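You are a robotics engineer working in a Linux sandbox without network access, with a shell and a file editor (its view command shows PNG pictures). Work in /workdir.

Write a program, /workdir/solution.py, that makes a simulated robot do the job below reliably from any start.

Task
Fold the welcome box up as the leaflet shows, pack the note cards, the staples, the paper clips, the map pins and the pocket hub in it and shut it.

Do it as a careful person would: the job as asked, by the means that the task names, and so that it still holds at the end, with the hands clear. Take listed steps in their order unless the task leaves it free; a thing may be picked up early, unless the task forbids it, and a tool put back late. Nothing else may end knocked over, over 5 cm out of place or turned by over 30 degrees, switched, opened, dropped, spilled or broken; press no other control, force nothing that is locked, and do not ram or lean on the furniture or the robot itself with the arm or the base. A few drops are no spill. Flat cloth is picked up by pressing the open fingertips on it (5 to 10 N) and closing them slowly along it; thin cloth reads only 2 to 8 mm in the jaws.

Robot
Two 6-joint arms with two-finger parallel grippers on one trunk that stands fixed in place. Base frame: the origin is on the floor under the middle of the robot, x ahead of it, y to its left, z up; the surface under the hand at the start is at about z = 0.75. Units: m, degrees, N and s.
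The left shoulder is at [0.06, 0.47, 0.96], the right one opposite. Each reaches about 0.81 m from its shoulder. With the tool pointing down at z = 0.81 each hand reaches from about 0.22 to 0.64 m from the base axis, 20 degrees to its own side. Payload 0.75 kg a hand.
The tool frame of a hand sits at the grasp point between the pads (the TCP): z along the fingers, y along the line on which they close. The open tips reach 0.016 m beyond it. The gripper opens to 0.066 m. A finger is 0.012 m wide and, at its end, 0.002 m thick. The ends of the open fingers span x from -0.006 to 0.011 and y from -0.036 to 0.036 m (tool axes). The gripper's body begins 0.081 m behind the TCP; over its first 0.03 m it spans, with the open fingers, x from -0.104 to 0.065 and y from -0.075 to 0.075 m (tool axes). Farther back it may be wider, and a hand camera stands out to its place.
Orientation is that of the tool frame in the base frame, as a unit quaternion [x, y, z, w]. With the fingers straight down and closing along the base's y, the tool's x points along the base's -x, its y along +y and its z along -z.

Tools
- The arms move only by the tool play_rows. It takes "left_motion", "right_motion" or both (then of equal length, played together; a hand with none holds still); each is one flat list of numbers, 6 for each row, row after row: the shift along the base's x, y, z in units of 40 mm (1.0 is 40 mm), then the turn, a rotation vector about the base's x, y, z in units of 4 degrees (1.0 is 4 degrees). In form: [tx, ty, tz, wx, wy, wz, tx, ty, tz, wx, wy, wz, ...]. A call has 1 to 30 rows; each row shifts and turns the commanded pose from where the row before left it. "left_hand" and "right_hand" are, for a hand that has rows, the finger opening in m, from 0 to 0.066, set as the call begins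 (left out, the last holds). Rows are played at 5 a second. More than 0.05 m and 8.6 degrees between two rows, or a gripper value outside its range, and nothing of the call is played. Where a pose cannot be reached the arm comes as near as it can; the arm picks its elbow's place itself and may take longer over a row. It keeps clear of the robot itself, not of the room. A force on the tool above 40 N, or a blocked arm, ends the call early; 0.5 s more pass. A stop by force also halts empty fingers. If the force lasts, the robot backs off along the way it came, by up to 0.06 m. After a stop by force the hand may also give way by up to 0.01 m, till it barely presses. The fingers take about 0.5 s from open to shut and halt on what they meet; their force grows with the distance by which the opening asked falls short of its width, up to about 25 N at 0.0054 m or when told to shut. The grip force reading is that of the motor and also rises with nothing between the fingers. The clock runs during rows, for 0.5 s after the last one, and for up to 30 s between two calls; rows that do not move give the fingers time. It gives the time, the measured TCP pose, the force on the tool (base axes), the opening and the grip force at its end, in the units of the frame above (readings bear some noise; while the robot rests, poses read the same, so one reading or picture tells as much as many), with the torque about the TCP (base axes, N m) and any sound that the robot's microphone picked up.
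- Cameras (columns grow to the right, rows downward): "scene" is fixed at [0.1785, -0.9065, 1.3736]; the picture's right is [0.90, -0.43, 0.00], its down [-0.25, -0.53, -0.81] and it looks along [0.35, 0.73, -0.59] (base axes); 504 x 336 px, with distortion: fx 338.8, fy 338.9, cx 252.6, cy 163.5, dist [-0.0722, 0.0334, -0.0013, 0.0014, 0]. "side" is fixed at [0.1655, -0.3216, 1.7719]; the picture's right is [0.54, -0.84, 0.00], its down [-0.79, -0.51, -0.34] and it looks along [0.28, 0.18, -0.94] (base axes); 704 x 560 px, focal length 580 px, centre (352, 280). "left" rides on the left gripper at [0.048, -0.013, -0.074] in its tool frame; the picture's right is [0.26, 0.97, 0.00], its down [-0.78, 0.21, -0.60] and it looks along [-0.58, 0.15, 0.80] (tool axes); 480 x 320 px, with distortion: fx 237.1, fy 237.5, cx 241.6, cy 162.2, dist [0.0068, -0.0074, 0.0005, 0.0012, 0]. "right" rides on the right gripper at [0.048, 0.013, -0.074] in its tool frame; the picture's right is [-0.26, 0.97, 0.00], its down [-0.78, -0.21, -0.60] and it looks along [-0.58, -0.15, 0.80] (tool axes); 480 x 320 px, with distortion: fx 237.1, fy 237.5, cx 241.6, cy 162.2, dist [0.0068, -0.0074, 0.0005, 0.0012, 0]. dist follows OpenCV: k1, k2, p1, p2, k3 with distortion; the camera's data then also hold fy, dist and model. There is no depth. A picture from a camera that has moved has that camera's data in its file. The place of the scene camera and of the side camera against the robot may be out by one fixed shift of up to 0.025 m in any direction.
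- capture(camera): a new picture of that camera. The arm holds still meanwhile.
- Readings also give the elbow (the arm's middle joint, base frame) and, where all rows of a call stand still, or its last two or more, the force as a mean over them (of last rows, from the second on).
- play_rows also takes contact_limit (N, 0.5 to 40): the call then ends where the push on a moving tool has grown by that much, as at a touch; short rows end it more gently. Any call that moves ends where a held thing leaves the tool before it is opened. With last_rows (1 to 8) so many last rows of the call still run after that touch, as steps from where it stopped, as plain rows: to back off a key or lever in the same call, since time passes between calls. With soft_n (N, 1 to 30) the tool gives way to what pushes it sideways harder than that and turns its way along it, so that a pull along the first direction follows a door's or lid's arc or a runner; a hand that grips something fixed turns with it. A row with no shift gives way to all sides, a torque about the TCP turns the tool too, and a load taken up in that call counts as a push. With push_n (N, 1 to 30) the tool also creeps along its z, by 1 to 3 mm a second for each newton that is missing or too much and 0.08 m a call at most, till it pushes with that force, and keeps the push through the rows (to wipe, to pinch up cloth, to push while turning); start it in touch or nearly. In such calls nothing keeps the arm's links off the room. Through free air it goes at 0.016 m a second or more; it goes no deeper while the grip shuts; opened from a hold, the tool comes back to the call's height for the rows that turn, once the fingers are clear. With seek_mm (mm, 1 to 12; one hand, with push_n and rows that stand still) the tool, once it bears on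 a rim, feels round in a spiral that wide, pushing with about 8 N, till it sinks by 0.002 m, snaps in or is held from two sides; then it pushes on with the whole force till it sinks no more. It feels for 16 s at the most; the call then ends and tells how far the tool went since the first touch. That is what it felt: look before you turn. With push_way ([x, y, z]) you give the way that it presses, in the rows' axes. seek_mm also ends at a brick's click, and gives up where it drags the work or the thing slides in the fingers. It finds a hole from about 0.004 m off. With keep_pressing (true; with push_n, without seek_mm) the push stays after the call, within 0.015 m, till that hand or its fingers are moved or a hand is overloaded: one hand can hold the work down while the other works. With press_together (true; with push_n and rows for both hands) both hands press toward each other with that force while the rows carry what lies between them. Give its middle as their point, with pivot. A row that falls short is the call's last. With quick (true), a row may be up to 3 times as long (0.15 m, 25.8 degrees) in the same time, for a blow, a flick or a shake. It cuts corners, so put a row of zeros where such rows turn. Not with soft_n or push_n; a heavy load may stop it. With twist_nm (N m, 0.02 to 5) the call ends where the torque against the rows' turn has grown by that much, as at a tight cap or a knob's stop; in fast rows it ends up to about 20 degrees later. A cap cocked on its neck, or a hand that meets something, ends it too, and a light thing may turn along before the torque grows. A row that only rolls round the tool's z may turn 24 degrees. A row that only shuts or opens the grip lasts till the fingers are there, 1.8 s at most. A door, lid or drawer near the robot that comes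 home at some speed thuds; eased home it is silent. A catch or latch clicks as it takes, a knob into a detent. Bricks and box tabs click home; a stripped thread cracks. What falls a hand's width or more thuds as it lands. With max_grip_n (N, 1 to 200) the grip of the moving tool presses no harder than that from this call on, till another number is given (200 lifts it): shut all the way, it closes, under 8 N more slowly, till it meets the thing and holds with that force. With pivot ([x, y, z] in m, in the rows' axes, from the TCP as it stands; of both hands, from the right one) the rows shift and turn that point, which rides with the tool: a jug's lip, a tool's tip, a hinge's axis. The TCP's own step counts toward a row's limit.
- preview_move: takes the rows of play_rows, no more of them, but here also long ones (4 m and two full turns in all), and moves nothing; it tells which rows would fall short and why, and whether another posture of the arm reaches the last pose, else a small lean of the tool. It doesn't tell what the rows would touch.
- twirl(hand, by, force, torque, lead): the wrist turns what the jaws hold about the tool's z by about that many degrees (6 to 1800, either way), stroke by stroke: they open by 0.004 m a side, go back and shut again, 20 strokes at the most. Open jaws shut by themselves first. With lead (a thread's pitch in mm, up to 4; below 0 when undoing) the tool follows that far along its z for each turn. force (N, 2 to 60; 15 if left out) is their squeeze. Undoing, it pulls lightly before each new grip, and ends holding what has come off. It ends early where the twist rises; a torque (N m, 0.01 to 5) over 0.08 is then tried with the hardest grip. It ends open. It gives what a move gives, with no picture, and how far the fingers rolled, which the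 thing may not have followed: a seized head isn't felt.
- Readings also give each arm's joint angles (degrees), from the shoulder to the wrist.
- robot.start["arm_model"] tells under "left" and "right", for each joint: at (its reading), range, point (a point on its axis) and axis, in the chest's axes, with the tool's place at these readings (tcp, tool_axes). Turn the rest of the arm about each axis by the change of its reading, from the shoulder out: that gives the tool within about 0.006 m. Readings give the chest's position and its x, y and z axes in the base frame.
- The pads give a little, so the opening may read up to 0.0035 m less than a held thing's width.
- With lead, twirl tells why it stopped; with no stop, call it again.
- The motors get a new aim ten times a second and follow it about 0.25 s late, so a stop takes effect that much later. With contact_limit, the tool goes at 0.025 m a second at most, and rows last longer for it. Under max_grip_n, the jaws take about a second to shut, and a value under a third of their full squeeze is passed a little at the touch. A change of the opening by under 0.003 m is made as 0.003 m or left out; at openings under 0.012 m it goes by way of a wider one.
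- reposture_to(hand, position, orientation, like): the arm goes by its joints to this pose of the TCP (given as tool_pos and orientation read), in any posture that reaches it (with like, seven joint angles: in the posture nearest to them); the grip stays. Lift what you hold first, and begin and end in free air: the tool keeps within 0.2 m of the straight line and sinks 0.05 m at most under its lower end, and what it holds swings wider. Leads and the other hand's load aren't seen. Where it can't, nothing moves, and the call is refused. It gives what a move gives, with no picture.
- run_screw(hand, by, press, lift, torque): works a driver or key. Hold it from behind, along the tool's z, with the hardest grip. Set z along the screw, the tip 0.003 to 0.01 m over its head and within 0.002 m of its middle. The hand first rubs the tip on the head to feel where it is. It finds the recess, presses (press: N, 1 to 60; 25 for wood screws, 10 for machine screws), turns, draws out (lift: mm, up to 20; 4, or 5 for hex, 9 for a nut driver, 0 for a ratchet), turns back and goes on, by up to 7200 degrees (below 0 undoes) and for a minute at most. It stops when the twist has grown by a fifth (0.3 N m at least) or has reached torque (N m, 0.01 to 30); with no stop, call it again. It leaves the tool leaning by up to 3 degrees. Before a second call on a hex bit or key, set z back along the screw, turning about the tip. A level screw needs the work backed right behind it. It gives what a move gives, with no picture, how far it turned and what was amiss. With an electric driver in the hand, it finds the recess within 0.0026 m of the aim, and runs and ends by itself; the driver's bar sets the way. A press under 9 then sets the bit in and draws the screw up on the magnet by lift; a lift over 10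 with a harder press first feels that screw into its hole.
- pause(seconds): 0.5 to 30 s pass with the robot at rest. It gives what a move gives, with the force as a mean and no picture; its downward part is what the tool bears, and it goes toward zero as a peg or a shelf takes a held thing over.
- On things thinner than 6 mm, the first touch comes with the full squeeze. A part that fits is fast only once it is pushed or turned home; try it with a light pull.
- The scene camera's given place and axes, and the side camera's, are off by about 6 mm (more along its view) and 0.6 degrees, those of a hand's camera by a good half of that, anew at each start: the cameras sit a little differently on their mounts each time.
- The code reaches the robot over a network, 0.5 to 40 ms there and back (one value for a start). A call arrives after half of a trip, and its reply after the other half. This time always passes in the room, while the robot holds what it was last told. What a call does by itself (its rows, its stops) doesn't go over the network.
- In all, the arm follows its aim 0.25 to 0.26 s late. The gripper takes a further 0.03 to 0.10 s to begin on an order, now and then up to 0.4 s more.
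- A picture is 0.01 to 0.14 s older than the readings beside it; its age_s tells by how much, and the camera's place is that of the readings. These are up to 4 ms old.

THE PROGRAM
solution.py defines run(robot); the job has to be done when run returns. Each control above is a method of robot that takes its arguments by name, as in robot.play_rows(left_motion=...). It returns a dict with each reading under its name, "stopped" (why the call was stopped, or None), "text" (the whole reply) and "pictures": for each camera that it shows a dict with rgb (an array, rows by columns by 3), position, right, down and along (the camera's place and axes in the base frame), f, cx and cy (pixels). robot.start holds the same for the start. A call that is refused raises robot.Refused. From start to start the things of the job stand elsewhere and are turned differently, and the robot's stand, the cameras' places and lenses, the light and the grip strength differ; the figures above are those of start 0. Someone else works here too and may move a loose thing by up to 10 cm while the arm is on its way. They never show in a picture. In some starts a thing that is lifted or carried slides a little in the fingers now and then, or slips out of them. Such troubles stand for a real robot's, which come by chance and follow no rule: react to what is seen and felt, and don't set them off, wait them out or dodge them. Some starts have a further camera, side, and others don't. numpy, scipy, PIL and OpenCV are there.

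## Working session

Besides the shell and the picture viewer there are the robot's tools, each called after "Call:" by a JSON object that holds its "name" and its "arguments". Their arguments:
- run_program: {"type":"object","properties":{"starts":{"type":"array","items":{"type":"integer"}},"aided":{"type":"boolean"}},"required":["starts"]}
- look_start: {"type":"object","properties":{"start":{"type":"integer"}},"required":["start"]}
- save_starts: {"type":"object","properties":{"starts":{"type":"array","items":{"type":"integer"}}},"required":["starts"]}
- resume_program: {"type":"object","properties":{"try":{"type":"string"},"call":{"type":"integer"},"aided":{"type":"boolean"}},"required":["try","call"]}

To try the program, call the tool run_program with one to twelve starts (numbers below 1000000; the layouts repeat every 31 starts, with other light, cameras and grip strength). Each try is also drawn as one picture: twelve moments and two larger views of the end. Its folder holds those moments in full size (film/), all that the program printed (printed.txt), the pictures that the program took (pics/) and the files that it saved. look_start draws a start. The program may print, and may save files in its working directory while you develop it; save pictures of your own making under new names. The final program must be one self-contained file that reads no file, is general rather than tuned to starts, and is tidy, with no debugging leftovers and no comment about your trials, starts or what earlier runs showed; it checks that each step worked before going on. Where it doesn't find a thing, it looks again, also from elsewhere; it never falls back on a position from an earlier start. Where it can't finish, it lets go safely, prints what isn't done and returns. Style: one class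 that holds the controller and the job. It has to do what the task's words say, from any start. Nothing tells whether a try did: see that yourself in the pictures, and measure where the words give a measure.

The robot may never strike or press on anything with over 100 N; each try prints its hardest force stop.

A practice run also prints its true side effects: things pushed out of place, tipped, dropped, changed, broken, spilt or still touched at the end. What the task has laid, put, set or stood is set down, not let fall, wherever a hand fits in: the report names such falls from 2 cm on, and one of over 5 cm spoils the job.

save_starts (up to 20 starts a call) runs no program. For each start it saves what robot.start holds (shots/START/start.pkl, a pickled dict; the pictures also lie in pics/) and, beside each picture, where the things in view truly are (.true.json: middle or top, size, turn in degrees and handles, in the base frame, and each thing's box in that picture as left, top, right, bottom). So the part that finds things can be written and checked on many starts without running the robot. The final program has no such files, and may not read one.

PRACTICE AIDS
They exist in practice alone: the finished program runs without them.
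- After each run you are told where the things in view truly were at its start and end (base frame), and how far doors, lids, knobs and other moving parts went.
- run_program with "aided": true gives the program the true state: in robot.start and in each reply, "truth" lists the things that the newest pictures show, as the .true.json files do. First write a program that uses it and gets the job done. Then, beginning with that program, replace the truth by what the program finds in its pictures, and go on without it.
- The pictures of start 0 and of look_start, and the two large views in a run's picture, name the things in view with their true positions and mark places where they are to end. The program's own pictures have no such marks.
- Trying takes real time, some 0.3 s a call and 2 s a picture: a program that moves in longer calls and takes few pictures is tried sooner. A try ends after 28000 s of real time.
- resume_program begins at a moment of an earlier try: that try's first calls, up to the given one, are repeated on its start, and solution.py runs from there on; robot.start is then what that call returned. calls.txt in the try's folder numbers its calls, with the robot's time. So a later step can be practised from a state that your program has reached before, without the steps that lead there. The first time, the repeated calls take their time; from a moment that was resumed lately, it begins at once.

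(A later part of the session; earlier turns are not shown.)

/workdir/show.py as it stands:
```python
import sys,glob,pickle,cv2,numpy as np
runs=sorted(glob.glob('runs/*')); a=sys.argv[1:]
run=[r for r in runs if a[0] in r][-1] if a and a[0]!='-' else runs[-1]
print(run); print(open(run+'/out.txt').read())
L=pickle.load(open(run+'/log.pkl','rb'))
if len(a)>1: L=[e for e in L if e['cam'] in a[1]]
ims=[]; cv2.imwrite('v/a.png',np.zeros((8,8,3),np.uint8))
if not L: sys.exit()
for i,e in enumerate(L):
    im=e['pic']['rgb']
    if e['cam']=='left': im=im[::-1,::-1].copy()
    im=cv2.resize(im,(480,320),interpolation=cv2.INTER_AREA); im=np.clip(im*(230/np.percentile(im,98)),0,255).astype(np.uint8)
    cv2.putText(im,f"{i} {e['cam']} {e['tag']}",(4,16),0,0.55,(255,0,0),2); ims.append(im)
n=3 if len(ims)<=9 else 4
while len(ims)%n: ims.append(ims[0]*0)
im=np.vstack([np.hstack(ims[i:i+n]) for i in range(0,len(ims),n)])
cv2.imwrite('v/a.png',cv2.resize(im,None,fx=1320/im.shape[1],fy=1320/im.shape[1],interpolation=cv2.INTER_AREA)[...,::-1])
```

Call:
{"name": "resume_program", "arguments": {"try": "015_start29", "call": 67, "aided": true}}

```text
start 29: the program ran to its end; ended at 375 s after 32 calls; force stops 0; side effects: none; picture: runs/017_start29/film.png
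truly, at the start (base frame, m): welcome box middle [0.407, -0.18, 0.751], turned 160.0 degrees; note cards middle [0.367, 0.118, 0.763], turned 119.0 degrees; welcome box inside top [0.406, -0.181, 0.753], turned 160.0 degrees; staples middle [0.456, 0.13, 0.762], turned -156.0 degrees; paper clips middle [0.426, 0.189, 0.764], turned -151.0 degrees; map pins middle [0.545, 0.169, 0.764], turned -158.0 degrees; pocket hub middle [0.514, 0.229, 0.762], turned -152.0 degrees; welcome box right front ear middle [0.326, -0.036, 0.751], turned to -0.0 degrees (shut 90.0, open 0.0); welcome box right side middle [0.289, -0.137, 0.751], turned to 0.0 degrees (shut 90.0, open 0.0); welcome box right back ear middle [0.253, -0.235, 0.751], turned to 0.0 degrees (shut 90.0, open 0.0); welcome box front wall middle [0.443, -0.08, 0.751], turned to -0.0 degrees (shut 90.0, open 0.0); goods tray middle [0.455, 0.161, 0.754], turned 116.0 degrees; welcome box wall top middle [0.452, -0.055, 0.751], turned to -0.0 degrees (shut 90.0, open 0.0); welcome box inner wall middle [0.462, -0.029, 0.751], turned to -0.0 degrees (shut 90.0, open 0.0); welcome box back wall middle [0.37, -0.279, 0.751], turned to -0.0 degrees (shut 90.0, open 0.0); welcome box right lid wing middle [0.226, -0.337, 0.751], turned to 0.0 degrees (shut 90.0, open 0.0)
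truly, at the end (base frame, m): welcome box middle [0.481, -0.193, 0.752], turned 165.0 degrees; note cards middle [0.366, 0.119, 0.763], turned 119.0 degrees; welcome box inside top [0.48, -0.195, 0.753], turned 165.0 degrees; staples middle [0.456, 0.131, 0.762], turned -156.0 degrees; paper clips middle [0.426, 0.19, 0.764], turned -152.0 degrees; map pins middle [0.545, 0.169, 0.764], turned -159.0 degrees; pocket hub middle [0.514, 0.23, 0.762], turned -153.0 degrees; welcome box right side middle [0.361, -0.161, 0.761], turned to 23.4 degrees (shut 90.0, open 0.0); welcome box right front ear middle [0.39, -0.057, 0.761], turned to -0.1 degrees (shut 90.0, open 0.0); welcome box right back ear middle [0.334, -0.262, 0.761], turned to -0.1 degrees (shut 90.0, open 0.0); welcome box front wall middle [0.508, -0.091, 0.752], turned to 0.3 degrees (shut 90.0, open 0.0); welcome box back wall middle [0.453, -0.295, 0.751], turned to -0.0 degrees (shut 90.0, open 0.0); welcome box wall top middle [0.516, -0.064, 0.752], turned to -0.0 degrees (shut 90.0, open 0.0); welcome box inner wall middle [0.523, -0.038, 0.752], turned to 0.0 degrees (shut 90.0, open 0.0); goods tray middle [0.455, 0.161, 0.754], turned 115.0 degrees; welcome box right lid wing middle [0.315, -0.365, 0.752], turned to 0.2 degrees (shut 90.0, open 0.0)
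truly, parts that move: welcome box right front ear turns from 90 (shut) to 0 (open) degrees: -0 at the start, -0.1 to -0 on the way, -0.1 at the end; welcome box right side turns from 90 (shut) to 0 (open) degrees: 0 at the start, 0 to 88.8 on the way, 23.4 at the end; welcome box right back ear turns from 90 (shut) to 0 (open) degrees: 0 at the start, -0.1 to 0 on the way, -0.1 at the end; welcome box front wall turns from 90 (shut) to 0 (open) degrees: -0 at the start, -0 to 0.5 on the way, 0.3 at the end; welcome box wall top turns from 90 (shut) to 0 (open) degrees: -0 at the start, -0 to -0 on the way, -0 at the end; welcome box inner wall turns from 90 (shut) to 0 (open) degrees: -0 at the start, -0 to -0 on the way, 0 at the end; welcome box back wall turns from 90 (shut) to 0 (open) degrees: -0 at the start, -0.2 to 0.2 on the way, -0 at the end; welcome box right lid wing turns from 90 (shut) to 0 (open) degrees: 0 at the start, 0 to 0.2 on the way, 0.2 at the end
```

```bash
cd /workdir && python3 show.py
```

```text
runs/017_start29
 72 a 90 err [-0.6 -2.1  3.2] F [3. 3. 3.] op 0.002 33.1 box 0.457 -0.186 0.752 163.0 0 rs=88.0
 73 open err [ 2.6 -1.   1.2] F [ 0. -0. -3.] op 0.066 0.1 box 0.466 -0.189 0.752 163.0 0 rs=41.2
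[-0.2885  0.2255  0.1   ] [-0.0441  0.0074  0.05  ]
 77 a 90 err [-0.8 -1.6  2.7] F [2. 3. 4.] op 0.002 33.0 box 0.467 -0.191 0.752 163.0 0 rs=88.3
 78 open err [ 1.8 -1.5  0.6] F [-1.  1. -2.] op 0.066 0.1 box 0.473 -0.192 0.752 163.0 0 rs=45.0
[-0.0577  0.2229  0.02  ] [-0.0125  0.0066  0.03  ]
 81 a 90 err [ 0.  -1.4  1.5] F [2. 3. 1.] op 0.002 33.0 box 0.474 -0.192 0.752 163.0 0 rs=88.4
[0.0289 0.1448 0.04  ] 88.6
 83 open err [ 1.4 -0.9  0.6] F [-1. -0. -1.] op 0.066 0.2 box 0.477 -0.193 0.752 163.0 0 rs=51.1
[0.0621 0.2072 0.04  ] [-0.0616  0.0648  0.08  ]
 86 a 90 err [-0.2 -0.9  0.9] F [1. 3. 1.] op 0.0017 33.2 box 0.478 -0.193 0.752 164.0 0 rs=88.6
[0.0077 0.1801 0.    ] 88.8
 88 open err [ 1.2 -1.9  1. ] F [-1.  0. -2.] op 0.066 0.1 box 0.48 -0.193 0.752 164.0 0 rs=51.4
[0.0393 0.1793 0.01  ] [-0.0279  0.0228  0.05  ]
 91 a 90 err [ 0.2 -1.5  1.4] F [2. 3. 2.] op 0.0017 33.5 box 0.481 -0.193 0.752 164.0 0 rs=88.6
[-0.0057  0.1648  0.01  ] 88.7
[-0.007   0.1332  0.    ] 88.7
[ 0.015   0.1291 -0.02  ] 88.7
[-0.0098  0.2156  0.01  ] 88.7
 96 open err [ 1.5 -2.2  1.4] F [ 0.  1. -2.] op 0.066 0.1 box 0.484 -0.193 0.752 164.0 0 rs=51.4
[-0.062   0.1799  0.04  ] [-0.0673 -0.0193  0.03  ]
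 97 wait err [ 1.3 -2.2  2.2] F [ 0.  0. -2.] op 0.066 0.0 box 0.484 -0.193 0.752 164.0 0 rs=51.4
 98 flat err [-1.8 -2.6  3.6] F [-1. -0.  5.] op 0.0 25.8 box 0.482 -0.192 0.752 164.0 0 rs=6.7
 99 back err [ 0.9 -1.7  0.1] F [-0.  0. -2.] op 0.0 25.7 box 0.481 -0.193 0.752 165.0 0 rs=23.4
real 224
```

```bash
cd /workdir
mkdir -p p && cat > p/1geom.py <<'EOF'
"""Folds a roll-end mailer box, packs five goods into it and shuts it."""
from types import SimpleNamespace as Rec

import cv2
import numpy as np
from scipy.ndimage import gaussian_filter1d
from scipy.optimize import least_squares
from scipy.spatial.transform import Rotation

rad, deg, norm = np.radians, np.degrees, np.linalg.norm
TABLE = 0.75

# The arms: shoulders, joint signs, limits and axes, link masses (link, kg, centre).
SHOULDER = {"left": np.array([0.06, 0.47, 0.96]), "right": np.array([0.06, -0.47, 0.96])}
JOINT_SIGN = {"left": np.array([-1.0, 1, 1, -1, 1, -1]), "right": np.ones(6)}
JOINT_LOW = rad([-175, -104, 2, -175, -105, -175])
JOINT_HIGH = rad([175, 70, 178, 175, 126, 175])
JOINT_AXIS = (2, 1, 1, 2, 1, 2)
MASSES = ((1, 0.79, (0.02, 0, 0.22)), (2, 0.32, (0, 0, 0.105)), (3, 0.41, (0, 0, 0.05)),
          (4, 0.12, (0, 0, 0.047)), (5, 0.6, (-0.012, 0, -0.11)))
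GIVE = np.array([0.9, 0.16, 0.2, 0.8, 0.4, 5])            # degrees per N m
STICK = np.array([0.25, 0.1, 0.22, 0.1, 0.13, 0.25])      # degrees lost to friction
STICK_LOAD = np.array([0, 0.095, 0.07, 0, 0, 0])          # more of them per N m
TIP, WIDE = 0.016, 0.066                                  # fingertip beyond the TCP; full opening

# The blank, lying flat: origin under the middle of its floor, y toward the lid.
BOARD = 0.0028


def both_sides(half):
    return half + [(-x, y) for x, y in half[::-1]]


def blank_panels():
    """Each panel's parent, a point of its crease, its way out from there, and its outline."""
    panels = {
        "floor": (None, (0, 0), (1, 0), both_sides([(0.1015, -0.0816), (0.1015, 0.0816)])),
        "front wall": ("floor", (0, -0.0816), (0, -1), both_sides([(0.1023, -0.1295), (0.1023, -0.0816)])),
        "wall top": ("front wall", (0, -0.1295), (0, -1), both_sides([(0.099, -0.1364), (0.099, -0.1295)])),
        "inner wall": ("wall top", (0, -0.1364), (0, -1), both_sides([(0.0954, -0.1835), (0.099, -0.1364)])),
        "back wall": ("floor", (0, 0.0816), (0, 1), both_sides([(0.101, 0.0816), (0.101, 0.1291)])),
        "lid": ("back wall", (0, 0.1291), (0, 1), both_sides([(0.0968, 0.1291), (0.0968, 0.2823)])),
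        "lid flap": ("lid", (0, 0.2823), (0, 1), both_sides([(0.0922, 0.2823), (0.08, 0.321)])),
    }
    paired = {
        "side": ("floor", (0.1015, 0), (1, 0),
                 [(0.1015, -0.0782), (0.149, -0.0782), (0.149, 0.0782), (0.1015, 0.0782)]),
        "front ear": ("side", (0.126, -0.0782), (0, -1),
                      [(0.1045, -0.1395), (0.1374, -0.1395), (0.1475, -0.1187), (0.1475, -0.0782),
                       (0.1045, -0.0782)]),
        "back ear": ("side", (0.126, 0.0782), (0, 1),
                     [(0.1045, 0.0782), (0.1475, 0.0782), (0.1475, 0.113), (0.137, 0.132), (0.1045, 0.132)]),
        "lid wing": ("lid", (0.0968, 0.219), (1, 0),
                     [(0.0968, 0.135), (0.1087, 0.139), (0.121, 0.1494), (0.131, 0.1643), (0.137, 0.1785),
                      (0.137, 0.259), (0.0968, 0.2745)]),
    }
    for side, s in (("right ", 1), ("left ", -1)):
        for name, (parent, at, out, outline) in paired.items():
            panels[side + name] = (side + parent if parent == "side" else parent, (s * at[0], at[1]),
                                   (s * out[0], out[1]), [(s * x, y) for x, y in outline[::s]])
    return {name: Rec(parent=parent, outline=np.array(outline),
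                      crease=pose([*at, BOARD / 2], rot_z(np.arctan2(out[1], out[0]))))
            for name, (parent, at, out, outline) in panels.items()}


def rot_x(a):
    c, s = np.cos(a), np.sin(a)
    return np.array([[1, 0, 0], [0, c, -s], [0, s, c]])


def rot_y(a):
    c, s = np.cos(a), np.sin(a)
    return np.array([[c, 0, s], [0, 1, 0], [-s, 0, c]])


def rot_z(a):
    c, s = np.cos(a), np.sin(a)
    return np.array([[c, -s, 0], [s, c, 0], [0, 0, 1]])


def rot_vector(R):
    return Rotation.from_matrix(R).as_rotvec()


def rot_matrix(v):
    return cv2.Rodrigues(np.array(v, float))[0]


def pose(p=(0, 0, 0), R=np.eye(3)):
    T = np.eye(4)
    T[:3, :3], T[:3, 3] = R, p
    return T


def inverse(T):
    return pose(-T[:3, :3].T @ T[:3, 3], T[:3, :3].T)


def apply(T, points):
    return np.asarray(points, float) @ T[:3, :3].T + T[:3, 3]


def unit(v):
    return np.asarray(v, float) / norm(v)


def wrap(a):
    return (a + np.pi) % (2 * np.pi) - np.pi


def heading(T):
    return np.arctan2(T[1, 0], T[0, 0])


def axes(z, y):
    """The orientation with this z axis and its y axis nearest to the given one."""
    z = unit(z)
    y = unit(np.asarray(y, float) - z * np.dot(y, z))
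    return np.c_[np.cross(y, z), y, z]


def blend(A, B, s):
    turn = rot_matrix(rot_vector(B[:3, :3] @ A[:3, :3].T) * s)
    return pose(A[:3, 3] + (B[:3, 3] - A[:3, 3]) * s, turn @ A[:3, :3])


def in_rows(start, path, speed, spin):
    """The poses, five a second, that follow a path at these speeds (m/s, degrees/s)."""
    rows = []
    for goal in path:
        seconds = max(norm(goal[:3, 3] - start[:3, 3]) / speed,
                      deg(norm(rot_vector(goal[:3, :3] @ start[:3, :3].T))) / spin)
        n = max(1, int(np.ceil(5 * seconds)))
        rows += [blend(start, goal, (i + 1) / n) for i in range(n)]
        start = goal
    return rows


def tip_at(frame, point, R, tool_point=(0, 0, TIP)):
    """The tool pose that puts a point of the tool on a point of the frame, turned by R in that frame."""
    return frame @ pose(np.asarray(point, float) - R @ np.asarray(tool_point, float), R)


def link_frames(hand, q):
    frames = [pose(SHOULDER[hand], rot_z(q[0]))]
    for p, R in (((0, 0, 0), rot_y(q[1])), ((0.05955, 0, 0.3), rot_y(q[2])), ((0, 0, 0.2), rot_z(q[3])),
                 ((0, 0, 0.1), rot_y(q[4])), ((0, 0, 0.1998), rot_z(q[5]))):
        frames.append(frames[-1] @ pose(p, R))
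    return frames


def forward(hand, q):
    return link_frames(hand, q)[-1]


def joints_for(hand, T, near=None):
    """The joint angles of a tool pose, or None where it is too far."""
    wrist = T[:3, 3] - 0.1998 * T[:3, 2] - SHOULDER[hand]
    upper, fore, crook = np.hypot(0.05955, 0.3), 0.3, np.arctan2(0.05955, 0.3)
    c = (wrist @ wrist - upper ** 2 - fore ** 2) / (2 * upper * fore)
    if abs(c) > 0.985:
        return None
    bend = np.arccos(c)
    q1 = np.arctan2(wrist[1], wrist[0])
    q2 = np.arctan2(norm(wrist[:2]), wrist[2]) - np.arctan2(fore * np.sin(bend), upper + fore * c) - crook
    M = (rot_z(q1) @ rot_y(q2 + bend + crook)).T @ T[:3, :3]
    q = np.array([q1, q2, bend + crook, np.arctan2(M[1, 2], M[0, 2]), np.arccos(np.clip(M[2, 2], -1, 1)),
                  np.arctan2(M[2, 1], -M[2, 0])])
    if near is None:
        return q
    both = (q, q + [0, 0, 0, np.pi, -2 * q[4], np.pi])
    return min((near + wrap(x - near) for x in both), key=lambda x: np.abs(x - near).sum())


def joint_room(q):
    return -99 if q is None else deg(min((q - JOINT_LOW).min(), (JOINT_HIGH - q).min()))


def joint_path(hand, poses, q=None):
    """Joint angles along poses that lie close together, or None where the arm can't follow."""
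    path = []
    for T in poses:
        new = joints_for(hand, T, q)
        if joint_room(new) < 4 or (q is not None and np.abs(new - q).max() > rad(28)):
            return None
        q = new
        path.append(q)
    return path


def joint_torques(frames, link, point, force):
    """What a force at a point of a link asks of each joint."""
    return np.array([np.cross(point - T[:3, 3], force) @ T[:3, k] if j <= link else 0.0
                     for j, (T, k) in enumerate(zip(frames, JOINT_AXIS))])


def panel_frames(place, angles):
    """For each panel, what takes its points from the flat blank to the room."""
    frames = {}
    for name, panel in PANELS.items():
        frames[name] = place if panel.parent is None else (
            frames[panel.parent] @ panel.crease @ pose(R=rot_y(-rad(angles[name]))) @ inverse(panel.crease))
    return frames


def hand_points(opening):
    """Points on the fingers, and points on the rest of the hand, in the tool frame."""
    fingers = [(sx * (0.0055 + 0.33 * min(d, 0.068)), sy * (opening / 2 + y), TIP - d)
               for d in (0, 0.012, 0.024, 0.036, 0.05, 0.07, 0.09) for sx in (-1, 0, 1) for sy in (-1, 1)
               for y in (0.1 * d, min(0.0017 + 0.45 * d, 0.017 + 0.14 * d))]
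    half = max(0.056, opening / 2 + 0.042)
    body = [(x, y, z) for x in (-0.024, 0.028) for y in np.linspace(-half, half, 7) for z in (-0.075, -0.11)]
    body += [(x, y, z) for y in (-0.025, 0.025) for x, z in (
        (0.065, -0.078), (0.06, -0.105), (-0.07, -0.1), (-0.095, -0.09), (-0.115, -0.085), (-0.125, -0.12),
        (-0.095, -0.15), (-0.06, -0.17), (0.035, -0.14), (0.035, -0.17), (0.03, -0.21), (-0.03, -0.21))]
    return np.array(fingers), np.array(body)


PANELS = blank_panels()
DOWN = axes((0, 0, -1), (0, 1, 0))
EOF
cat > p/2arm.py <<'EOF'


class BoxPacker:
    """Drives both arms, keeps a model of the box and the goods up to date, and does the job."""

    def __init__(self, robot):
        self.robot = robot
        self.reading = robot.start
        self.arm = {hand: Rec(offset=np.zeros(6), slack=np.zeros(6), force=np.zeros(3), opening=WIDE,
                              command=None, q=None) for hand in SHOULDER}
        self.place = None
        self.angle = {name: 0.0 for name in PANELS}
        self.keep = 0.59

    # ------------------------------------------------------------------ the arms

    def call(self, control, **arguments):
        reply = getattr(self.robot, control)(**arguments)
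        if "left_tool_pos" in reply:
            self.reading = reply
        return reply

    def read_pose(self, hand):
        return pose(self.reading[hand + "_tool_pos"],
                    Rotation.from_quat(self.reading[hand + "_orientation"]).as_matrix())

    def read_joints(self, hand):
        return rad(np.array(self.reading[hand + "_joint angles"])[[0, 1, 3, 4, 5, 6]]) * JOINT_SIGN[hand]

    def tool(self, hand):
        """Where the tool is, with the joints' zero errors taken out."""
        q = self.read_joints(hand)
        return forward(hand, q + self.arm[hand].offset) @ inverse(forward(hand, q)) @ self.read_pose(hand)

    def aim(self, hand):
        return forward(hand, self.arm[hand].q)

    def opening(self, hand):
        return self.reading[hand + "_opening"]

    def sync(self, hand):
        """Makes the commanded pose known, from which rows count."""
        arm, T = self.arm[hand], pose((0, 0, 0.01)) @ self.read_pose(hand)
        self.call("reposture_to", hand=hand, position=T[:3, 3].tolist(),
                  orientation=Rotation.from_matrix(T[:3, :3]).as_quat().tolist(),
                  like=list(self.reading[hand + "_joint angles"]))
        arm.command, arm.q, arm.force = T, self.read_joints(hand) + arm.offset, np.zeros(3)

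    def play(self, hand, path, opening=None, force=None, **options):
        """Plays joint angles as rows, allowing for sag and friction; force is what the fingertips are to exert."""
        arm = self.arm[hand]
        before = arm.force
        if force is not None:
            arm.force = np.array(force, float)
        if opening is not None:
            options[hand + "_hand"] = arm.opening = float(np.clip(opening, 0, WIDE))
        for first in range(0, len(path), 30):
            rows = []
            for i, q in enumerate(path[first:first + 30], first + 1):
                frames = link_frames(hand, q)
                weight = sum(joint_torques(frames, link, apply(frames[link], centre), (0, 0, -9.81 * mass))
                             for link, mass, centre in MASSES)
                push = joint_torques(frames, 5, apply(frames[5], (0, 0, TIP)),
                                     before + (arm.force - before) * min(1, i / min(3, len(path))))
                arm.slack = np.clip(arm.slack + (q - arm.q) / rad(0.15), -1, 1)
                lead = (STICK + STICK_LOAD * abs(weight - push)) * arm.slack + GIVE * (push - weight)
                goal = forward(hand, q - arm.offset + rad(lead))
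                rows += [*(goal[:3, 3] - arm.command[:3, 3]) / 0.04,
                         *deg(rot_vector(goal[:3, :3] @ arm.command[:3, :3].T)) / 4]
                arm.q, arm.command = q, goal
            reply = self.call("play_rows", **{hand + "_motion": [float(x) for x in rows]}, **options)
            if reply["stopped"] or any("out of reach" in key for key in reply):
                arm.command, arm.force = self.read_pose(hand), np.zeros(3)
                arm.q = self.read_joints(hand) + arm.offset
                raise RuntimeError(f"the {hand} arm stopped: {reply['stopped'] or 'a row fell short'}")

    def move(self, hand, *poses, speed=0.1, spin=30, **options):
        """Goes straight through the poses."""
        path = joint_path(hand, in_rows(self.aim(hand), poses, speed, spin), self.arm[hand].q)
        if path is None:
            raise RuntimeError(f"the {hand} arm can't follow its path")
        self.play(hand, path, **options)

    def stay(self, hand, rows=1, **options):
        self.play(hand, [self.arm[hand].q] * rows, **options)

    def wait(self, seconds):
        self.call("pause", seconds=seconds)

    def travel(self, hand, goal, height=0.86, **options):
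        """Goes up, over by the joints, and down to the goal."""
        def raised(T):
            return pose((0, 0, max(0, height - T[2, 3]))) @ T

        start = self.aim(hand)
        up = joint_path(hand, in_rows(start, [raised(start)], 0.15, 30), self.arm[hand].q)
        down = joint_path(hand, [raised(goal)] + in_rows(raised(goal), [goal, goal], 0.12, 30))
        if up is None or down is None:
            raise RuntimeError(f"the {hand} arm finds no way")
        change = down[0] - up[-1]
        n = 1 + int(max(deg(np.abs(change[[0, 3, 4, 5]]).sum() + abs(change[1] + change[2])) / 7.5,
                        deg(np.abs(change[:3]).max()) / 3.5))
        over = []
        for i in range(1, n):
            q = up[-1] + change * i / n
            lifted = joints_for(hand, raised(forward(hand, q)), q)
            over.append(q if lifted is None else lifted)
        self.play(hand, up + over + down, **options)
EOF
cat > p/4job.py <<'EOF'

    # ------------------------------------------------------------------ folding

    def crease(self, name):
        """The frame on a panel's crease, fixed to its parent: x outward, z toward the box's inside."""
        return panel_frames(self.place, self.angle)[PANELS[name].parent] @ PANELS[name].crease

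    def best(self, hand, options, poses_of, opening):
        """The option whose poses the arm follows with the most room."""
        rated = []
        for option in options:
            poses = poses_of(option)
            path = joint_path(hand, in_rows(poses[0], poses, 0.2, 40))
            if path is not None:
                room = min(joint_room(q) for q in path)
                rated.append((min(room, 25) - 0.02 * deg(np.abs(path[0] - self.arm[hand].q).sum()), option))
        if not rated:
            raise RuntimeError(f"the {hand} hand can't get there")
        return max(rated, key=lambda pair: pair[0])[1]

    def pinch(self, name, length, tilt, lean=-2.8):
        """One finger pins the card beside the crease; the other takes the panel by its edge and rolls it up."""
        hand, frame, angle = "right", self.crease(name), self.angle[name]
        edge = length * np.cos(rad(angle)) + BOARD / 2 * np.sin(rad(angle))
        pin = max(edge - 0.0625, -0.02)

        def stance(side, x, opening, tilt, z=0.0):
            R = rot_y(-rad(tilt)) @ axes((0, 0, -1), (side, 0, 0))
            return tip_at(frame, (x, 0, BOARD / 2 + z), R, (0, -side * opening / 2, TIP))

        side = self.best(hand, (1, -1), lambda s: [stance(s, pin, WIDE, 0, 0.06), stance(s, pin, WIDE, 0),
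                                                   stance(s, pin, 0.04, tilt)], WIDE)
        self.travel(hand, stance(side, pin, WIDE, lean, 0.012 + length * np.sin(rad(angle))), 0.8,
                    opening=WIDE, max_grip_n=200)
        self.move(hand, stance(side, pin, WIDE, lean), speed=0.04)
        span = edge - pin
        self.move(hand, *[stance(side, pin, span, lean)] * 3, force=(0, 0, -20))
        self.stay(hand, opening=span - 0.008, max_grip_n=10)
        for step in np.linspace(lean, tilt, 7)[1:]:
            span = self.opening(hand)
            pin = np.clip(apply(inverse(frame) @ self.tool(hand), (0, -side * span / 2, TIP))[0], pin, -0.001)
            self.move(hand, stance(side, pin, span, step), spin=8 if angle < 20 else 15, opening=span - 0.008,
                      force=(0, 0, -20 + 0.2 * step))
            self.note(hand, f"tilt {step:.0f} pin {pin:.4f}")
            if self.reading[hand + "_grasp_force"] < 1.5:
                break
        else:
            self.wait(4)
        self.move(hand, stance(side, pin, WIDE, step), speed=0.06, opening=WIDE, max_grip_n=200, force=(0, 0, -8))
        self.move(hand, stance(side, pin, WIDE, step / 2), stance(side, pin, WIDE, 0), spin=35)
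        self.move(hand, stance(side, pin, WIDE, 0, 0.06), force=(0, 0, 0))

    def roll(self, name, length, goal):
        """Sets the shut fingertips on a standing panel's edge and takes it round and down to this angle."""
        hand, frame, angle = "right", self.crease(name), self.angle[name]

        def stance(side, a, z=0.0):
            corner = rot_y(-rad(a)) @ (length, 0, -BOARD / 2 * np.clip((a - 90) / 10, -1, 1))
            return tip_at(frame, corner + (0, 0, z), axes((0, 0, -1), (0, side, 0)))

        side = self.best(hand, (1, -1), lambda s: [stance(s, angle), stance(s, goal)], 0)
        self.travel(hand, stance(side, angle, 0.012), 0.825, opening=0.012, max_grip_n=200)
        self.move(hand, stance(side, angle), speed=0.04)
        arc = [stance(side, a) for a in np.linspace(angle, goal, 10)]
        self.move(hand, *arc[:4], speed=0.03, force=(0, 0, -8))
        self.note(hand, "roll")
        self.move(hand, *arc[4:], speed=0.03)
        self.wait(8)
        self.note(hand, f"rolled {goal}")
        self.move(hand, *[stance(side, a, 0.002) for a in np.linspace(goal, goal * self.keep, 5)],
                  stance(side, goal * self.keep, 0.03), speed=0.06, force=(0, 0, 0))

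    def drag(self, point, shift):
        """Slides the box by pressing on it at this point of its floor."""
        hand = "right"
        start = apply(self.place, (*point, BOARD))
        way = start - SHOULDER[hand]
        down = tip_at(pose(), start, rot_z(np.arctan2(way[1], way[0])) @ DOWN)
        shift = np.r_[shift, 0]
        self.travel(hand, pose((0, 0, 0.015)) @ down, opening=0.02)
        self.move(hand, down, speed=0.04)
        self.stay(hand, 2, force=(0, 0, -9))
        self.move(hand, pose(shift) @ down, speed=0.05, force=(0, 0, -9) + 4.5 * unit(shift))
        self.stay(hand, 2, force=(0, 0, -9))
        self.move(hand, pose(shift + (0, 0, 0.07)) @ down, force=(0, 0, 0))
EOF
cat > p/dev.py <<'EOF'


import pickle, copy, time, traceback
np.set_printoptions(precision=4,suppress=True,linewidth=200)
KNOWN=('taken','stopped','text','t','truth','pictures','chest position','chest axes','arm_model')
CAL={29:dict(right=[0.63,0.11,-0.25,-1.46,0.15,-1.07],left=[0.29,-0.29,0.37,-0.76,-0.44,-1.85]),20:dict(right=[0.44,-0.03,-0.02,-1.37,0.13,-1.0],left=[1.95,-1.1,0.94,-3.43,3.29,-2.6])}
def short(k): return ''.join(w[0] for w in k.split())
class Dev(BoxPacker):
    def __init__(s,robot,state=None):
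        super().__init__(robot); s.log=[]; s.truth={}; s.n=0; s.out=[]; s.states={}; s.verbose=True
        if state: s.__dict__.update(pickle.load(open(f'/workdir/runs/{state[0]}/states.pkl','rb'))[state[1]])
        s.take(robot.start)
    def p(s,*a): s.out.append(' '.join(str(x) for x in a))
    def mark(s,name):
        s.states[name]=copy.deepcopy({k:v for k,v in s.__dict__.items() if k not in('robot','reading','log','out','states')}); s.p('MARK',name,s.n,'t',s.reading['t'])
    def call(s,control,**a):
        s.n+=1; return s.take(super().call(control,**a))
    def take(s,r):
        s.fresh=set()
        for t in r.get('truth') or []:
            k=t['name'].replace('welcome box ',''); s.truth[k]=t; s.fresh.add(k)
        if r.get('stopped'): s.p(s.n,'STOP',r['stopped'])
        for k in r:
            if k not in KNOWN and not k.startswith(('left_','right_')) and 'allow a turn' not in k and k!='stops so far': s.p(s.n,'NOTE',k,':',r[k])
        return r
    def cap(s,c,tag=''):
        p=s.call('capture',camera=c)['pictures'][c]
        s.log.append(dict(cam=c,tag=tag,pic=p,r={k:v for k,v in s.reading.items() if k not in('pictures','truth','text')},truth=dict(s.truth),fresh=s.fresh))
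    def tr(s):
        b=s.truth['welcome box']
        return ' '.join(map(str,['box',*b['centre'][:2],round(b['yaw']),f"tilt{b['tilt']}" if b['tilt'] else '',*[short(k)+'='+str(round(t['now'])) for k,t in s.truth.items() if abs(t.get('now',0))>0.7 and k in s.fresh]]))
    def note(s,h,tag=''):
        if not s.verbose: return
        B=s.place[:3,:3]
        s.p(f'{s.n:3d}',tag,'e',*(B.T@(s.tool(h)[:3,3]-s.aim(h)[:3,3])*1000).round().astype(int),'F',*(B.T@s.reading[h+'_ft_force']).round().astype(int),'op',round(s.opening(h)*1000,1),round(s.reading[h+'_grasp_force']),s.tr())
    def cheat(s,cams=('right',),tag=''):
        for c in cams: s.cap(c,tag)
        for k in PANELS:
            if k in s.truth: s.angle[k]=s.truth[k]['now']
        b=s.truth['welcome box']; s.place=pose([*b['centre'][:2],TABLE],rot_z(rad(b['yaw']))); s.p(s.n,'LOOK',tag,s.tr())
    def watch(s,h,pc,tgt):
        l=unit(np.array(tgt)-pc); y=unit(np.cross([0,0,1],l)); R=axes(l,y)@rot_y(rad(24))
        s.travel(h,pose(np.array(pc)-R@[0.048,0,-0.074],R),0.95,opening=WIDE)
    def begin(s,n):
        for h in SHOULDER: s.arm[h].offset=rad(CAL[n][h]); s.sync(h)
        s.cheat(('side',))
def run(robot):
    t0=time.time(); d=Dev(robot,STATE)
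    try: job(d)
    except Exception: d.p(traceback.format_exc()[-700:])
    d.p('real',round(time.time()-t0),'calls',d.n)
    pickle.dump(d.log,open('log.pkl','wb')); pickle.dump(d.states,open('states.pkl','wb')); open('out.txt','w').write('\n'.join(d.out)+'\n')
EOF
touch p/3see.py; cat > mk <<'EOF'
#!/bin/sh
cd /workdir; cat p/[0-9]*.py p/dev.py p/x.py > solution.py; python3 -m py_compile solution.py
EOF
chmod +x mk; cat > p/x.py <<'EOF'
STATE=None
def job(d):
    d.begin(29)
    d.drag((0,0.03),(0.02,-0.03)); d.cheat(); d.mark('dragged')
    for name in('right side','left side'):
        for i in range(5):
            if d.angle[name]>62: break
            d.pinch(name,0.0475,44); d.cheat(tag=name)
        d.roll(name,0.0475,148); d.cheat(tag=name); d.mark(name); d.verbose=False
EOF
./mk
```

```text
(no output)
```

Call:
{"name": "run_program", "arguments": {"starts": [29], "aided": true}}

```text
start 29: the program ran to its end; ended at 243 s after 131 calls; force stops 0; side effects: none; picture: runs/018_start29/film.png
truly, at the start (base frame, m): welcome box middle [0.407, -0.18, 0.751], turned 160.0 degrees; note cards middle [0.367, 0.118, 0.763], turned 119.0 degrees; welcome box inside top [0.406, -0.181, 0.753], turned 160.0 degrees; staples middle [0.456, 0.13, 0.762], turned -156.0 degrees; paper clips middle [0.426, 0.189, 0.764], turned -151.0 degrees; map pins middle [0.545, 0.169, 0.764], turned -158.0 degrees; pocket hub middle [0.514, 0.229, 0.762], turned -152.0 degrees; welcome box right front ear middle [0.326, -0.036, 0.751], turned to -0.0 degrees (shut 90.0, open 0.0); welcome box right side middle [0.289, -0.137, 0.751], turned to 0.0 degrees (shut 90.0, open 0.0); welcome box right back ear middle [0.253, -0.235, 0.751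], turned to 0.0 degrees (shut 90.0, open 0.0); welcome box front wall middle [0.443, -0.08, 0.751], turned to -0.0 degrees (shut 90.0, open 0.0); goods tray middle [0.455, 0.161, 0.754], turned 116.0 degrees; welcome box wall top middle [0.452, -0.055, 0.751], turned to -0.0 degrees (shut 90.0, open 0.0); welcome box inner wall middle [0.462, -0.029, 0.751], turned to -0.0 degrees (shut 90.0, open 0.0); welcome box back wall middle [0.37, -0.279, 0.751], turned to -0.0 degrees (shut 90.0, open 0.0); welcome box right lid wing middle [0.226, -0.337, 0.751], turned to 0.0 degrees (shut 90.0, open 0.0)
truly, at the end (base frame, m): welcome box middle [0.397, -0.202, 0.752], turned 163.0 degrees; note cards middle [0.367, 0.118, 0.763], turned 119.0 degrees; welcome box inside top [0.396, -0.204, 0.753], turned 163.0 degrees; staples middle [0.456, 0.13, 0.762], turned -156.0 degrees; paper clips middle [0.426, 0.189, 0.764], turned -151.0 degrees; map pins middle [0.545, 0.169, 0.764], turned -158.0 degrees; pocket hub middle [0.514, 0.229, 0.762], turned -152.0 degrees; welcome box left side middle [0.515, -0.24, 0.76], turned to 20.8 degrees (shut 90.0, open 0.0); welcome box left front ear middle [0.548, -0.137, 0.76], turned to 0.0 degrees (shut 90.0, open 0.0); welcome box left back ear middle [0.484, -0.34, 0.76], turned to 0.0 degrees (shut 90.0, open 0.0); welcome box front wall middle [0.429, -0.102, 0.752], turned to 0.0 degrees (shut 90.0, open 0.0); welcome box back wall middle [0.365, -0.303, 0.752], turned to -0.0 degrees (shut 90.0, open 0.0); welcome box wall top middle [0.437, -0.075, 0.752], turned to -0.0 degrees (shut 90.0, open 0.0); welcome box inner wall middle [0.445, -0.05, 0.752], turned to -0.0 degrees (shut 90.0, open 0.0); welcome box left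 lid wing middle [0.444, -0.437, 0.752], turned to 0.0 degrees (shut 90.0, open 0.0); box leaflet middle [0.687, -0.4, 0.883], turned -88.0 degrees
truly, parts that move: welcome box right front ear turns from 90 (shut) to 0 (open) degrees: -0 at the start, -0 to -0 on the way, 0 at the end; welcome box right side turns from 90 (shut) to 0 (open) degrees: 0 at the start, 0 to 11.4 on the way, 2.8 at the end; welcome box right back ear turns from 90 (shut) to 0 (open) degrees: 0 at the start, 0 to 0.1 on the way, 0.1 at the end; welcome box front wall turns from 90 (shut) to 0 (open) degrees: -0 at the start, -0 to -0 on the way, 0 at the end; welcome box wall top turns from 90 (shut) to 0 (open) degrees: -0 at the start, -0 to -0 on the way, -0 at the end; welcome box inner wall turns from 90 (shut) to 0 (open) degrees: -0 at the start, -0 to -0 on the way, -0 at the end; welcome box back wall turns from 90 (shut) to 0 (open) degrees: -0 at the start, -0 to -0 on the way, -0 at the end; welcome box right lid wing turns from 90 (shut) to 0 (open) degrees: 0 at the start, 0 to 0 on the way, 0 at the end
```

```bash
cd /workdir && python3 show.py
```

```text
runs/018_start29
3 LOOK  box 0.407 -0.18 160 
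10 LOOK  box 0.42 -0.203 161 
MARK dragged 10 t 13.5
 15 tilt 5 pin -0.0127 e 0 -1 0 F 1 1 12 op 61.2 8 box 0.419 -0.203 161  rs=10
 16 tilt 13 pin -0.0127 e -1 0 0 F 1 0 10 op 53.7 0 box 0.418 -0.203 161 
20 LOOK right side box 0.42 -0.203 161 
 25 tilt 5 pin -0.0144 e 0 0 0 F 1 2 14 op 61.9 9 box 0.42 -0.203 161  rs=10
 26 tilt 13 pin -0.0144 e -2 1 0 F 0 1 7 op 53.0 0 box 0.418 -0.203 162 
30 LOOK right side box 0.42 -0.203 161 
 35 tilt 5 pin -0.0131 e 0 0 0 F 1 1 12 op 61.9 8 box 0.418 -0.203 162  rs=10
 36 tilt 13 pin -0.0131 e -1 0 0 F 0 1 8 op 54.1 0 box 0.418 -0.203 162 
40 LOOK right side box 0.419 -0.204 162 
 45 tilt 5 pin -0.0123 e 0 0 0 F 0 2 12 op 60.5 9 box 0.418 -0.203 162  rs=10
 46 tilt 13 pin -0.0123 e -1 0 0 F 0 1 9 op 52.4 0 box 0.417 -0.203 162  rs=1
50 LOOK right side box 0.419 -0.204 162  rs=1
 55 tilt 5 pin -0.0146 e 0 0 0 F 2 2 13 op 62.6 7 box 0.418 -0.204 162  rs=11
 56 tilt 13 pin -0.0145 e 0 1 0 F 1 2 9 op 54.1 0 box 0.419 -0.204 162  rs=3
60 LOOK right side box 0.421 -0.204 162  rs=3
 63 roll e 4 5 -7 F 0 0 -2 op 12.2 0 box 0.421 -0.205 162  rs=3
 65 rolled 148 e 2 4 -3 F 2 4 1 op 12.2 0 box 0.421 -0.205 162  rs=3
67 LOOK right side box 0.421 -0.205 162  rs=3
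MARK right side 67 t 119.0
77 LOOK left side box 0.419 -0.204 162 
87 LOOK left side box 0.419 -0.204 162 
98 LOOK left side box 0.416 -0.204 162  ls=5
109 LOOK left side box 0.408 -0.203 162  ls=10
124 LOOK left side box 0.4 -0.202 163  ls=25
131 LOOK left side box 0.397 -0.202 163  ls=21
MARK left side 131 t 242.6
real 238 calls 131
```

```bash
cd /workdir && cat > p/x.py <<'EOF'
STATE=('018_start29','dragged')
def job(d):
    hand='right'; name='right side'
    for side,lean,N,pin,st in [(1,-2.8,10,-.014,2),(-1,-2.8,10,-.014,2),(1,-3.4,10,-.014,2),(1,-3.4,5,-.014,2),(1,-3.4,10,-.003,2),(1,-3.4,3,-.014,2)]:
        frame=d.crease(name)
        def stance(side, x, opening, tilt, z=0.0):
            R = rot_y(-rad(tilt)) @ axes((0, 0, -1), (side, 0, 0))
            return tip_at(frame, (x, 0, BOARD / 2 + z), R, (0, -side * opening / 2, TIP))
        span=0.0475-pin
        d.travel(hand, stance(side, pin, span+0.004, lean, 0.02), 0.8, opening=span+0.004, max_grip_n=200)
        d.move(hand, stance(side, pin, span+0.004, lean), speed=0.04)
        d.move(hand, *[stance(side, pin, span, lean)] * 3, force=(0, 0, -20))
        d.stay(hand, opening=span - 0.008, max_grip_n=N); d.note(hand,f'{side} {lean} {N} {pin}')
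        o=[]
        for t in np.arange(lean,12,st):
            if t>lean: d.move(hand, stance(side, pin, d.opening(hand), t), spin=8)
            a=d.truth[name]['now']; T=inverse(frame)@d.tool(hand); w=d.opening(hand)
            b=rot_y(rad(a))@apply(T,(0,side*w/2,TIP))
            o.append(f"[{a} n{b[2]*1000:.1f} A{apply(T,(0,-side*w/2,TIP))[2]*1000:.1f} w{w*1000:.1f} {d.reading['right_grasp_force']:.0f}]")
            if d.reading['right_grasp_force']<1 or a>13.5: break
        d.p(*o)
        d.move(hand,stance(side,pin,w,t,0.03),force=(0,0,0),opening=w+0.004); d.cheat()
EOF
./mk
```

```text
(no output)
```

Call:
{"name": "resume_program", "arguments": {"try": "018_start29", "call": 10, "aided": true}}

```text
start 29: the program ran to its end; ended at 114 s after 70 calls; force stops 0; side effects: none; picture: runs/019_start29/film.png
truly, at the start (base frame, m): welcome box middle [0.407, -0.18, 0.751], turned 160.0 degrees; note cards middle [0.367, 0.118, 0.763], turned 119.0 degrees; welcome box inside top [0.406, -0.181, 0.753], turned 160.0 degrees; staples middle [0.456, 0.13, 0.762], turned -156.0 degrees; paper clips middle [0.426, 0.189, 0.764], turned -151.0 degrees; map pins middle [0.545, 0.169, 0.764], turned -158.0 degrees; pocket hub middle [0.514, 0.229, 0.762], turned -152.0 degrees; welcome box right front ear middle [0.326, -0.036, 0.751], turned to -0.0 degrees (shut 90.0, open 0.0); welcome box right side middle [0.289, -0.137, 0.751], turned to 0.0 degrees (shut 90.0, open 0.0); welcome box right back ear middle [0.253, -0.235, 0.751], turned to 0.0 degrees (shut 90.0, open 0.0); welcome box front wall middle [0.443, -0.08, 0.751], turned to -0.0 degrees (shut 90.0, open 0.0); goods tray middle [0.455, 0.161, 0.754], turned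 116.0 degrees; welcome box wall top middle [0.452, -0.055, 0.751], turned to -0.0 degrees (shut 90.0, open 0.0); welcome box inner wall middle [0.462, -0.029, 0.751], turned to -0.0 degrees (shut 90.0, open 0.0); welcome box back wall middle [0.37, -0.279, 0.751], turned to -0.0 degrees (shut 90.0, open 0.0); welcome box right lid wing middle [0.226, -0.337, 0.751], turned to 0.0 degrees (shut 90.0, open 0.0)
truly, at the end (base frame, m): welcome box middle [0.417, -0.205, 0.752], turned 162.0 degrees; note cards middle [0.367, 0.118, 0.763], turned 119.0 degrees; welcome box inside top [0.417, -0.206, 0.753], turned 162.0 degrees; staples middle [0.456, 0.13, 0.762], turned -156.0 degrees; paper clips middle [0.426, 0.189, 0.764], turned -151.0 degrees; map pins middle [0.545, 0.169, 0.764], turned -158.0 degrees; pocket hub middle [0.514, 0.229, 0.762], turned -152.0 degrees; welcome box right side middle [0.297, -0.167, 0.752], turned to 0.9 degrees (shut 90.0, open 0.0); welcome box right back ear middle [0.266, -0.267, 0.752], turned to 0.0 degrees (shut 90.0, open 0.0); welcome box right front ear middle [0.33, -0.065, 0.752], turned to 0.0 degrees (shut 90.0, open 0.0); welcome box front wall middle [0.449, -0.104, 0.752], turned to 0.0 degrees (shut 90.0, open 0.0); welcome box back wall middle [0.385, -0.306, 0.751], turned to -0.0 degrees (shut 90.0, open 0.0); welcome box wall top middle [0.457, -0.078, 0.752], turned to 0.0 degrees (shut 90.0, open 0.0); welcome box inner wall middle [0.465, -0.052, 0.752], turned to -0.0 degrees (shut 90.0, open 0.0); welcome box right lid wing middle [0.244, -0.37, 0.752], turned to 0.0 degrees (shut 90.0, open 0.0); welcome box lid middle [0.355, -0.402, 0.751], turned to 0.0 degrees (shut 90.0, open 0.0)
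truly, parts that move: welcome box right front ear turns from 90 (shut) to 0 (open) degrees: -0 at the start, -0 to -0 on the way, 0 at the end; welcome box right side turns from 90 (shut) to 0 (open) degrees: 0 at the start, 0 to 15.2 on the way, 0.9 at the end; welcome box right back ear turns from 90 (shut) to 0 (open) degrees: 0 at the start, 0 to 0 on the way, 0 at the end; welcome box front wall turns from 90 (shut) to 0 (open) degrees: -0 at the start, -0 to -0 on the way, 0 at the end; welcome box wall top turns from 90 (shut) to 0 (open) degrees: -0 at the start, -0 to -0 on the way, 0 at the end; welcome box inner wall turns from 90 (shut) to 0 (open) degrees: -0 at the start, -0 to -0 on the way, -0 at the end; welcome box back wall turns from 90 (shut) to 0 (open) degrees: -0 at the start, -0 to -0 on the way, -0 at the end; welcome box right lid wing turns from 90 (shut) to 0 (open) degrees: 0 at the start, 0 to 0 on the way, 0 at the end
```

```bash
cd /workdir && python3 show.py
```

```text
runs/019_start29
 14 1 -2.8 10 -0.014 e 2 -1 0 F 1 2 17 op 59.8 8 box 0.419 -0.203 161 
[0.0 n-1.3 A1.7 w59.8 8] [2.4 n-1.3 A1.7 w59.8 8] [4.7 n-1.6 A1.5 w59.8 10] [7.3 n-1.5 A1.8 w59.8 9] [9.9 n-1.5 A1.8 w59.5 9] [12.3 n-1.5 A1.8 w59.5 8] [15.2 n-1.7 A1.7 w59.2 10]
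22 LOOK  box 0.419 -0.204 161 
 27 -1 -2.8 10 -0.014 e 2 0 0 F 2 3 15 op 58.5 8 box 0.419 -0.203 161 
[0.0 n-1.4 A1.5 w58.5 8] [2.6 n-1.3 A1.8 w58.5 8] [5.1 n-1.5 A1.5 w58.5 9] [7.2 n-1.3 A1.8 w58.5 8] [10.0 n-1.3 A1.8 w58.1 9] [12.1 n-1.5 A1.7 w58.1 10] [14.5 n-1.3 A1.9 w57.8 9]
35 LOOK  box 0.419 -0.204 162 
 39 1 -3.4 10 -0.014 e 5 0 1 F 4 1 17 op 54.4 0 box 0.418 -0.204 162 
[0.0 n-1.2 A1.8 w54.4 0]
41 LOOK  box 0.419 -0.204 162 
 45 1 -3.4 5 -0.014 e 7 0 0 F 5 2 16 op 55.8 5 box 0.416 -0.202 162 
[-0.0 n-1.4 A1.6 w55.8 5] [2.1 n-1.5 A1.7 w55.8 5] [4.8 n-1.7 A1.7 w55.8 5] [7.1 n-1.8 A1.8 w55.8 4] [9.2 n-2.0 A1.6 w55.4 4] [11.5 n-2.1 A1.7 w55.4 3] [13.5 n-1.7 A1.9 w55.4 4] [0.3 n11.6 A1.8 w53.0 0]
54 LOOK  box 0.418 -0.203 162 
 58 1 -3.4 10 -0.003 e 1 0 0 F 1 1 16 op 49.6 9 box 0.417 -0.203 162 
[0.3 n-1.4 A1.7 w49.6 9] [2.1 n-1.6 A1.5 w49.6 9] [4.1 n-1.4 A1.8 w49.6 9] [6.4 n-1.7 A1.6 w49.6 9] [8.4 n-1.6 A1.7 w49.6 8] [10.3 n-1.7 A1.7 w49.3 9] [12.6 n-1.4 A2.0 w49.3 8] [14.5 n-1.7 A1.7 w49.3 8]
67 LOOK  box 0.417 -0.204 162 
 71 1 -3.4 3 -0.014 e 6 0 0 F 3 1 19 op 57.5 3 box 0.416 -0.203 162 
[0.5 n-2.1 A1.3 w57.5 3] [2.2 n-1.1 A1.7 w54.7 3] [4.2 n-1.5 A1.5 w54.7 4] [6.8 n-1.4 A1.6 w54.7 4] [8.9 n-1.5 A1.7 w54.7 3] [11.2 n-1.2 A1.8 w54.7 3] [12.7 n-1.0 A1.6 w54.7 2] [0.9 n10.7 A2.0 w53.0 0]
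80 LOOK  box 0.417 -0.205 162  rs=1
real 96 calls 80
```

```bash
cd /workdir && python3 - <<'EOF'
s=open('p/4job.py').read()
a=s.index("        self.travel(hand, stance(side, pin, WIDE, lean, 0.012"); b=s.index("    def roll(")
s=s[:a]+'''        span = edge - pin
        lift = max(0, span * np.sin(rad(-lean)) - BOARD)
        self.travel(hand, stance(side, pin, WIDE, lean, 0.012 + length * np.sin(rad(angle))), 0.8,
                    opening=WIDE, max_grip_n=200)
        self.move(hand, stance(side, pin, span + 0.0035, lean, lift), speed=0.04, opening=span + 0.0035)
        self.move(hand, stance(side, pin - 0.0045, span + 0.0035, lean, lift), speed=0.01, force=(0, 0, -2))
        self.stay(hand, 2, force=(0, 0, -20))
        self.note(hand, "pressed")
        self.move(hand, stance(side, pin, span, 0), spin=3, opening=0.035 if angle < 20 else 0, max_grip_n=grip)
        self.note(hand, "closed")
        for step in np.linspace(0, tilt, 5)[1:]:
            span = self.opening(hand)
            pin = np.clip(apply(inverse(frame) @ self.tool(hand), (0, -side * span / 2, TIP))[0], pin - 0.005, -0.001)
            self.move(hand, stance(side, pin, span, step), spin=8 if angle < 20 else 15,
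                      force=(0, 0, -20 + 0.2 * step))
            self.note(hand, f"tilt {step:.0f} pin {pin:.4f}")
            if self.reading[hand + "_grasp_force"] < 1.5:
                break
        else:
            self.wait(4)
        self.move(hand, stance(side, pin, WIDE, step), speed=0.06, opening=WIDE, max_grip_n=200, force=(0, 0, -8))
        self.move(hand, stance(side, pin, WIDE, step / 2), stance(side, pin, WIDE, 0), spin=35)
        self.move(hand, stance(side, pin, WIDE, 0, 0.06), force=(0, 0, 0))

'''+s[b:]
s=s.replace("tilt, lean=-2.8):","tilt, lean=-3.6, grip=8):")
open('p/4job.py','w').write(s)
EOF
cat > p/x.py <<'EOF'
STATE=('018_start29','dragged')
def job(d):
    for name,L,lean,N in(('right side',.0475,-3.6,8),('left side',.0475,-3.6,5),('inner wall',.0471,-4.2,8),('left lid wing',.04,-3.6,12),('lid flap',.0387,-3,8)):
        d.pinch(name,L,44,lean,N); d.cheat(tag=name)
    d.mark('first')
EOF
./mk
```

```text
(no output)
```

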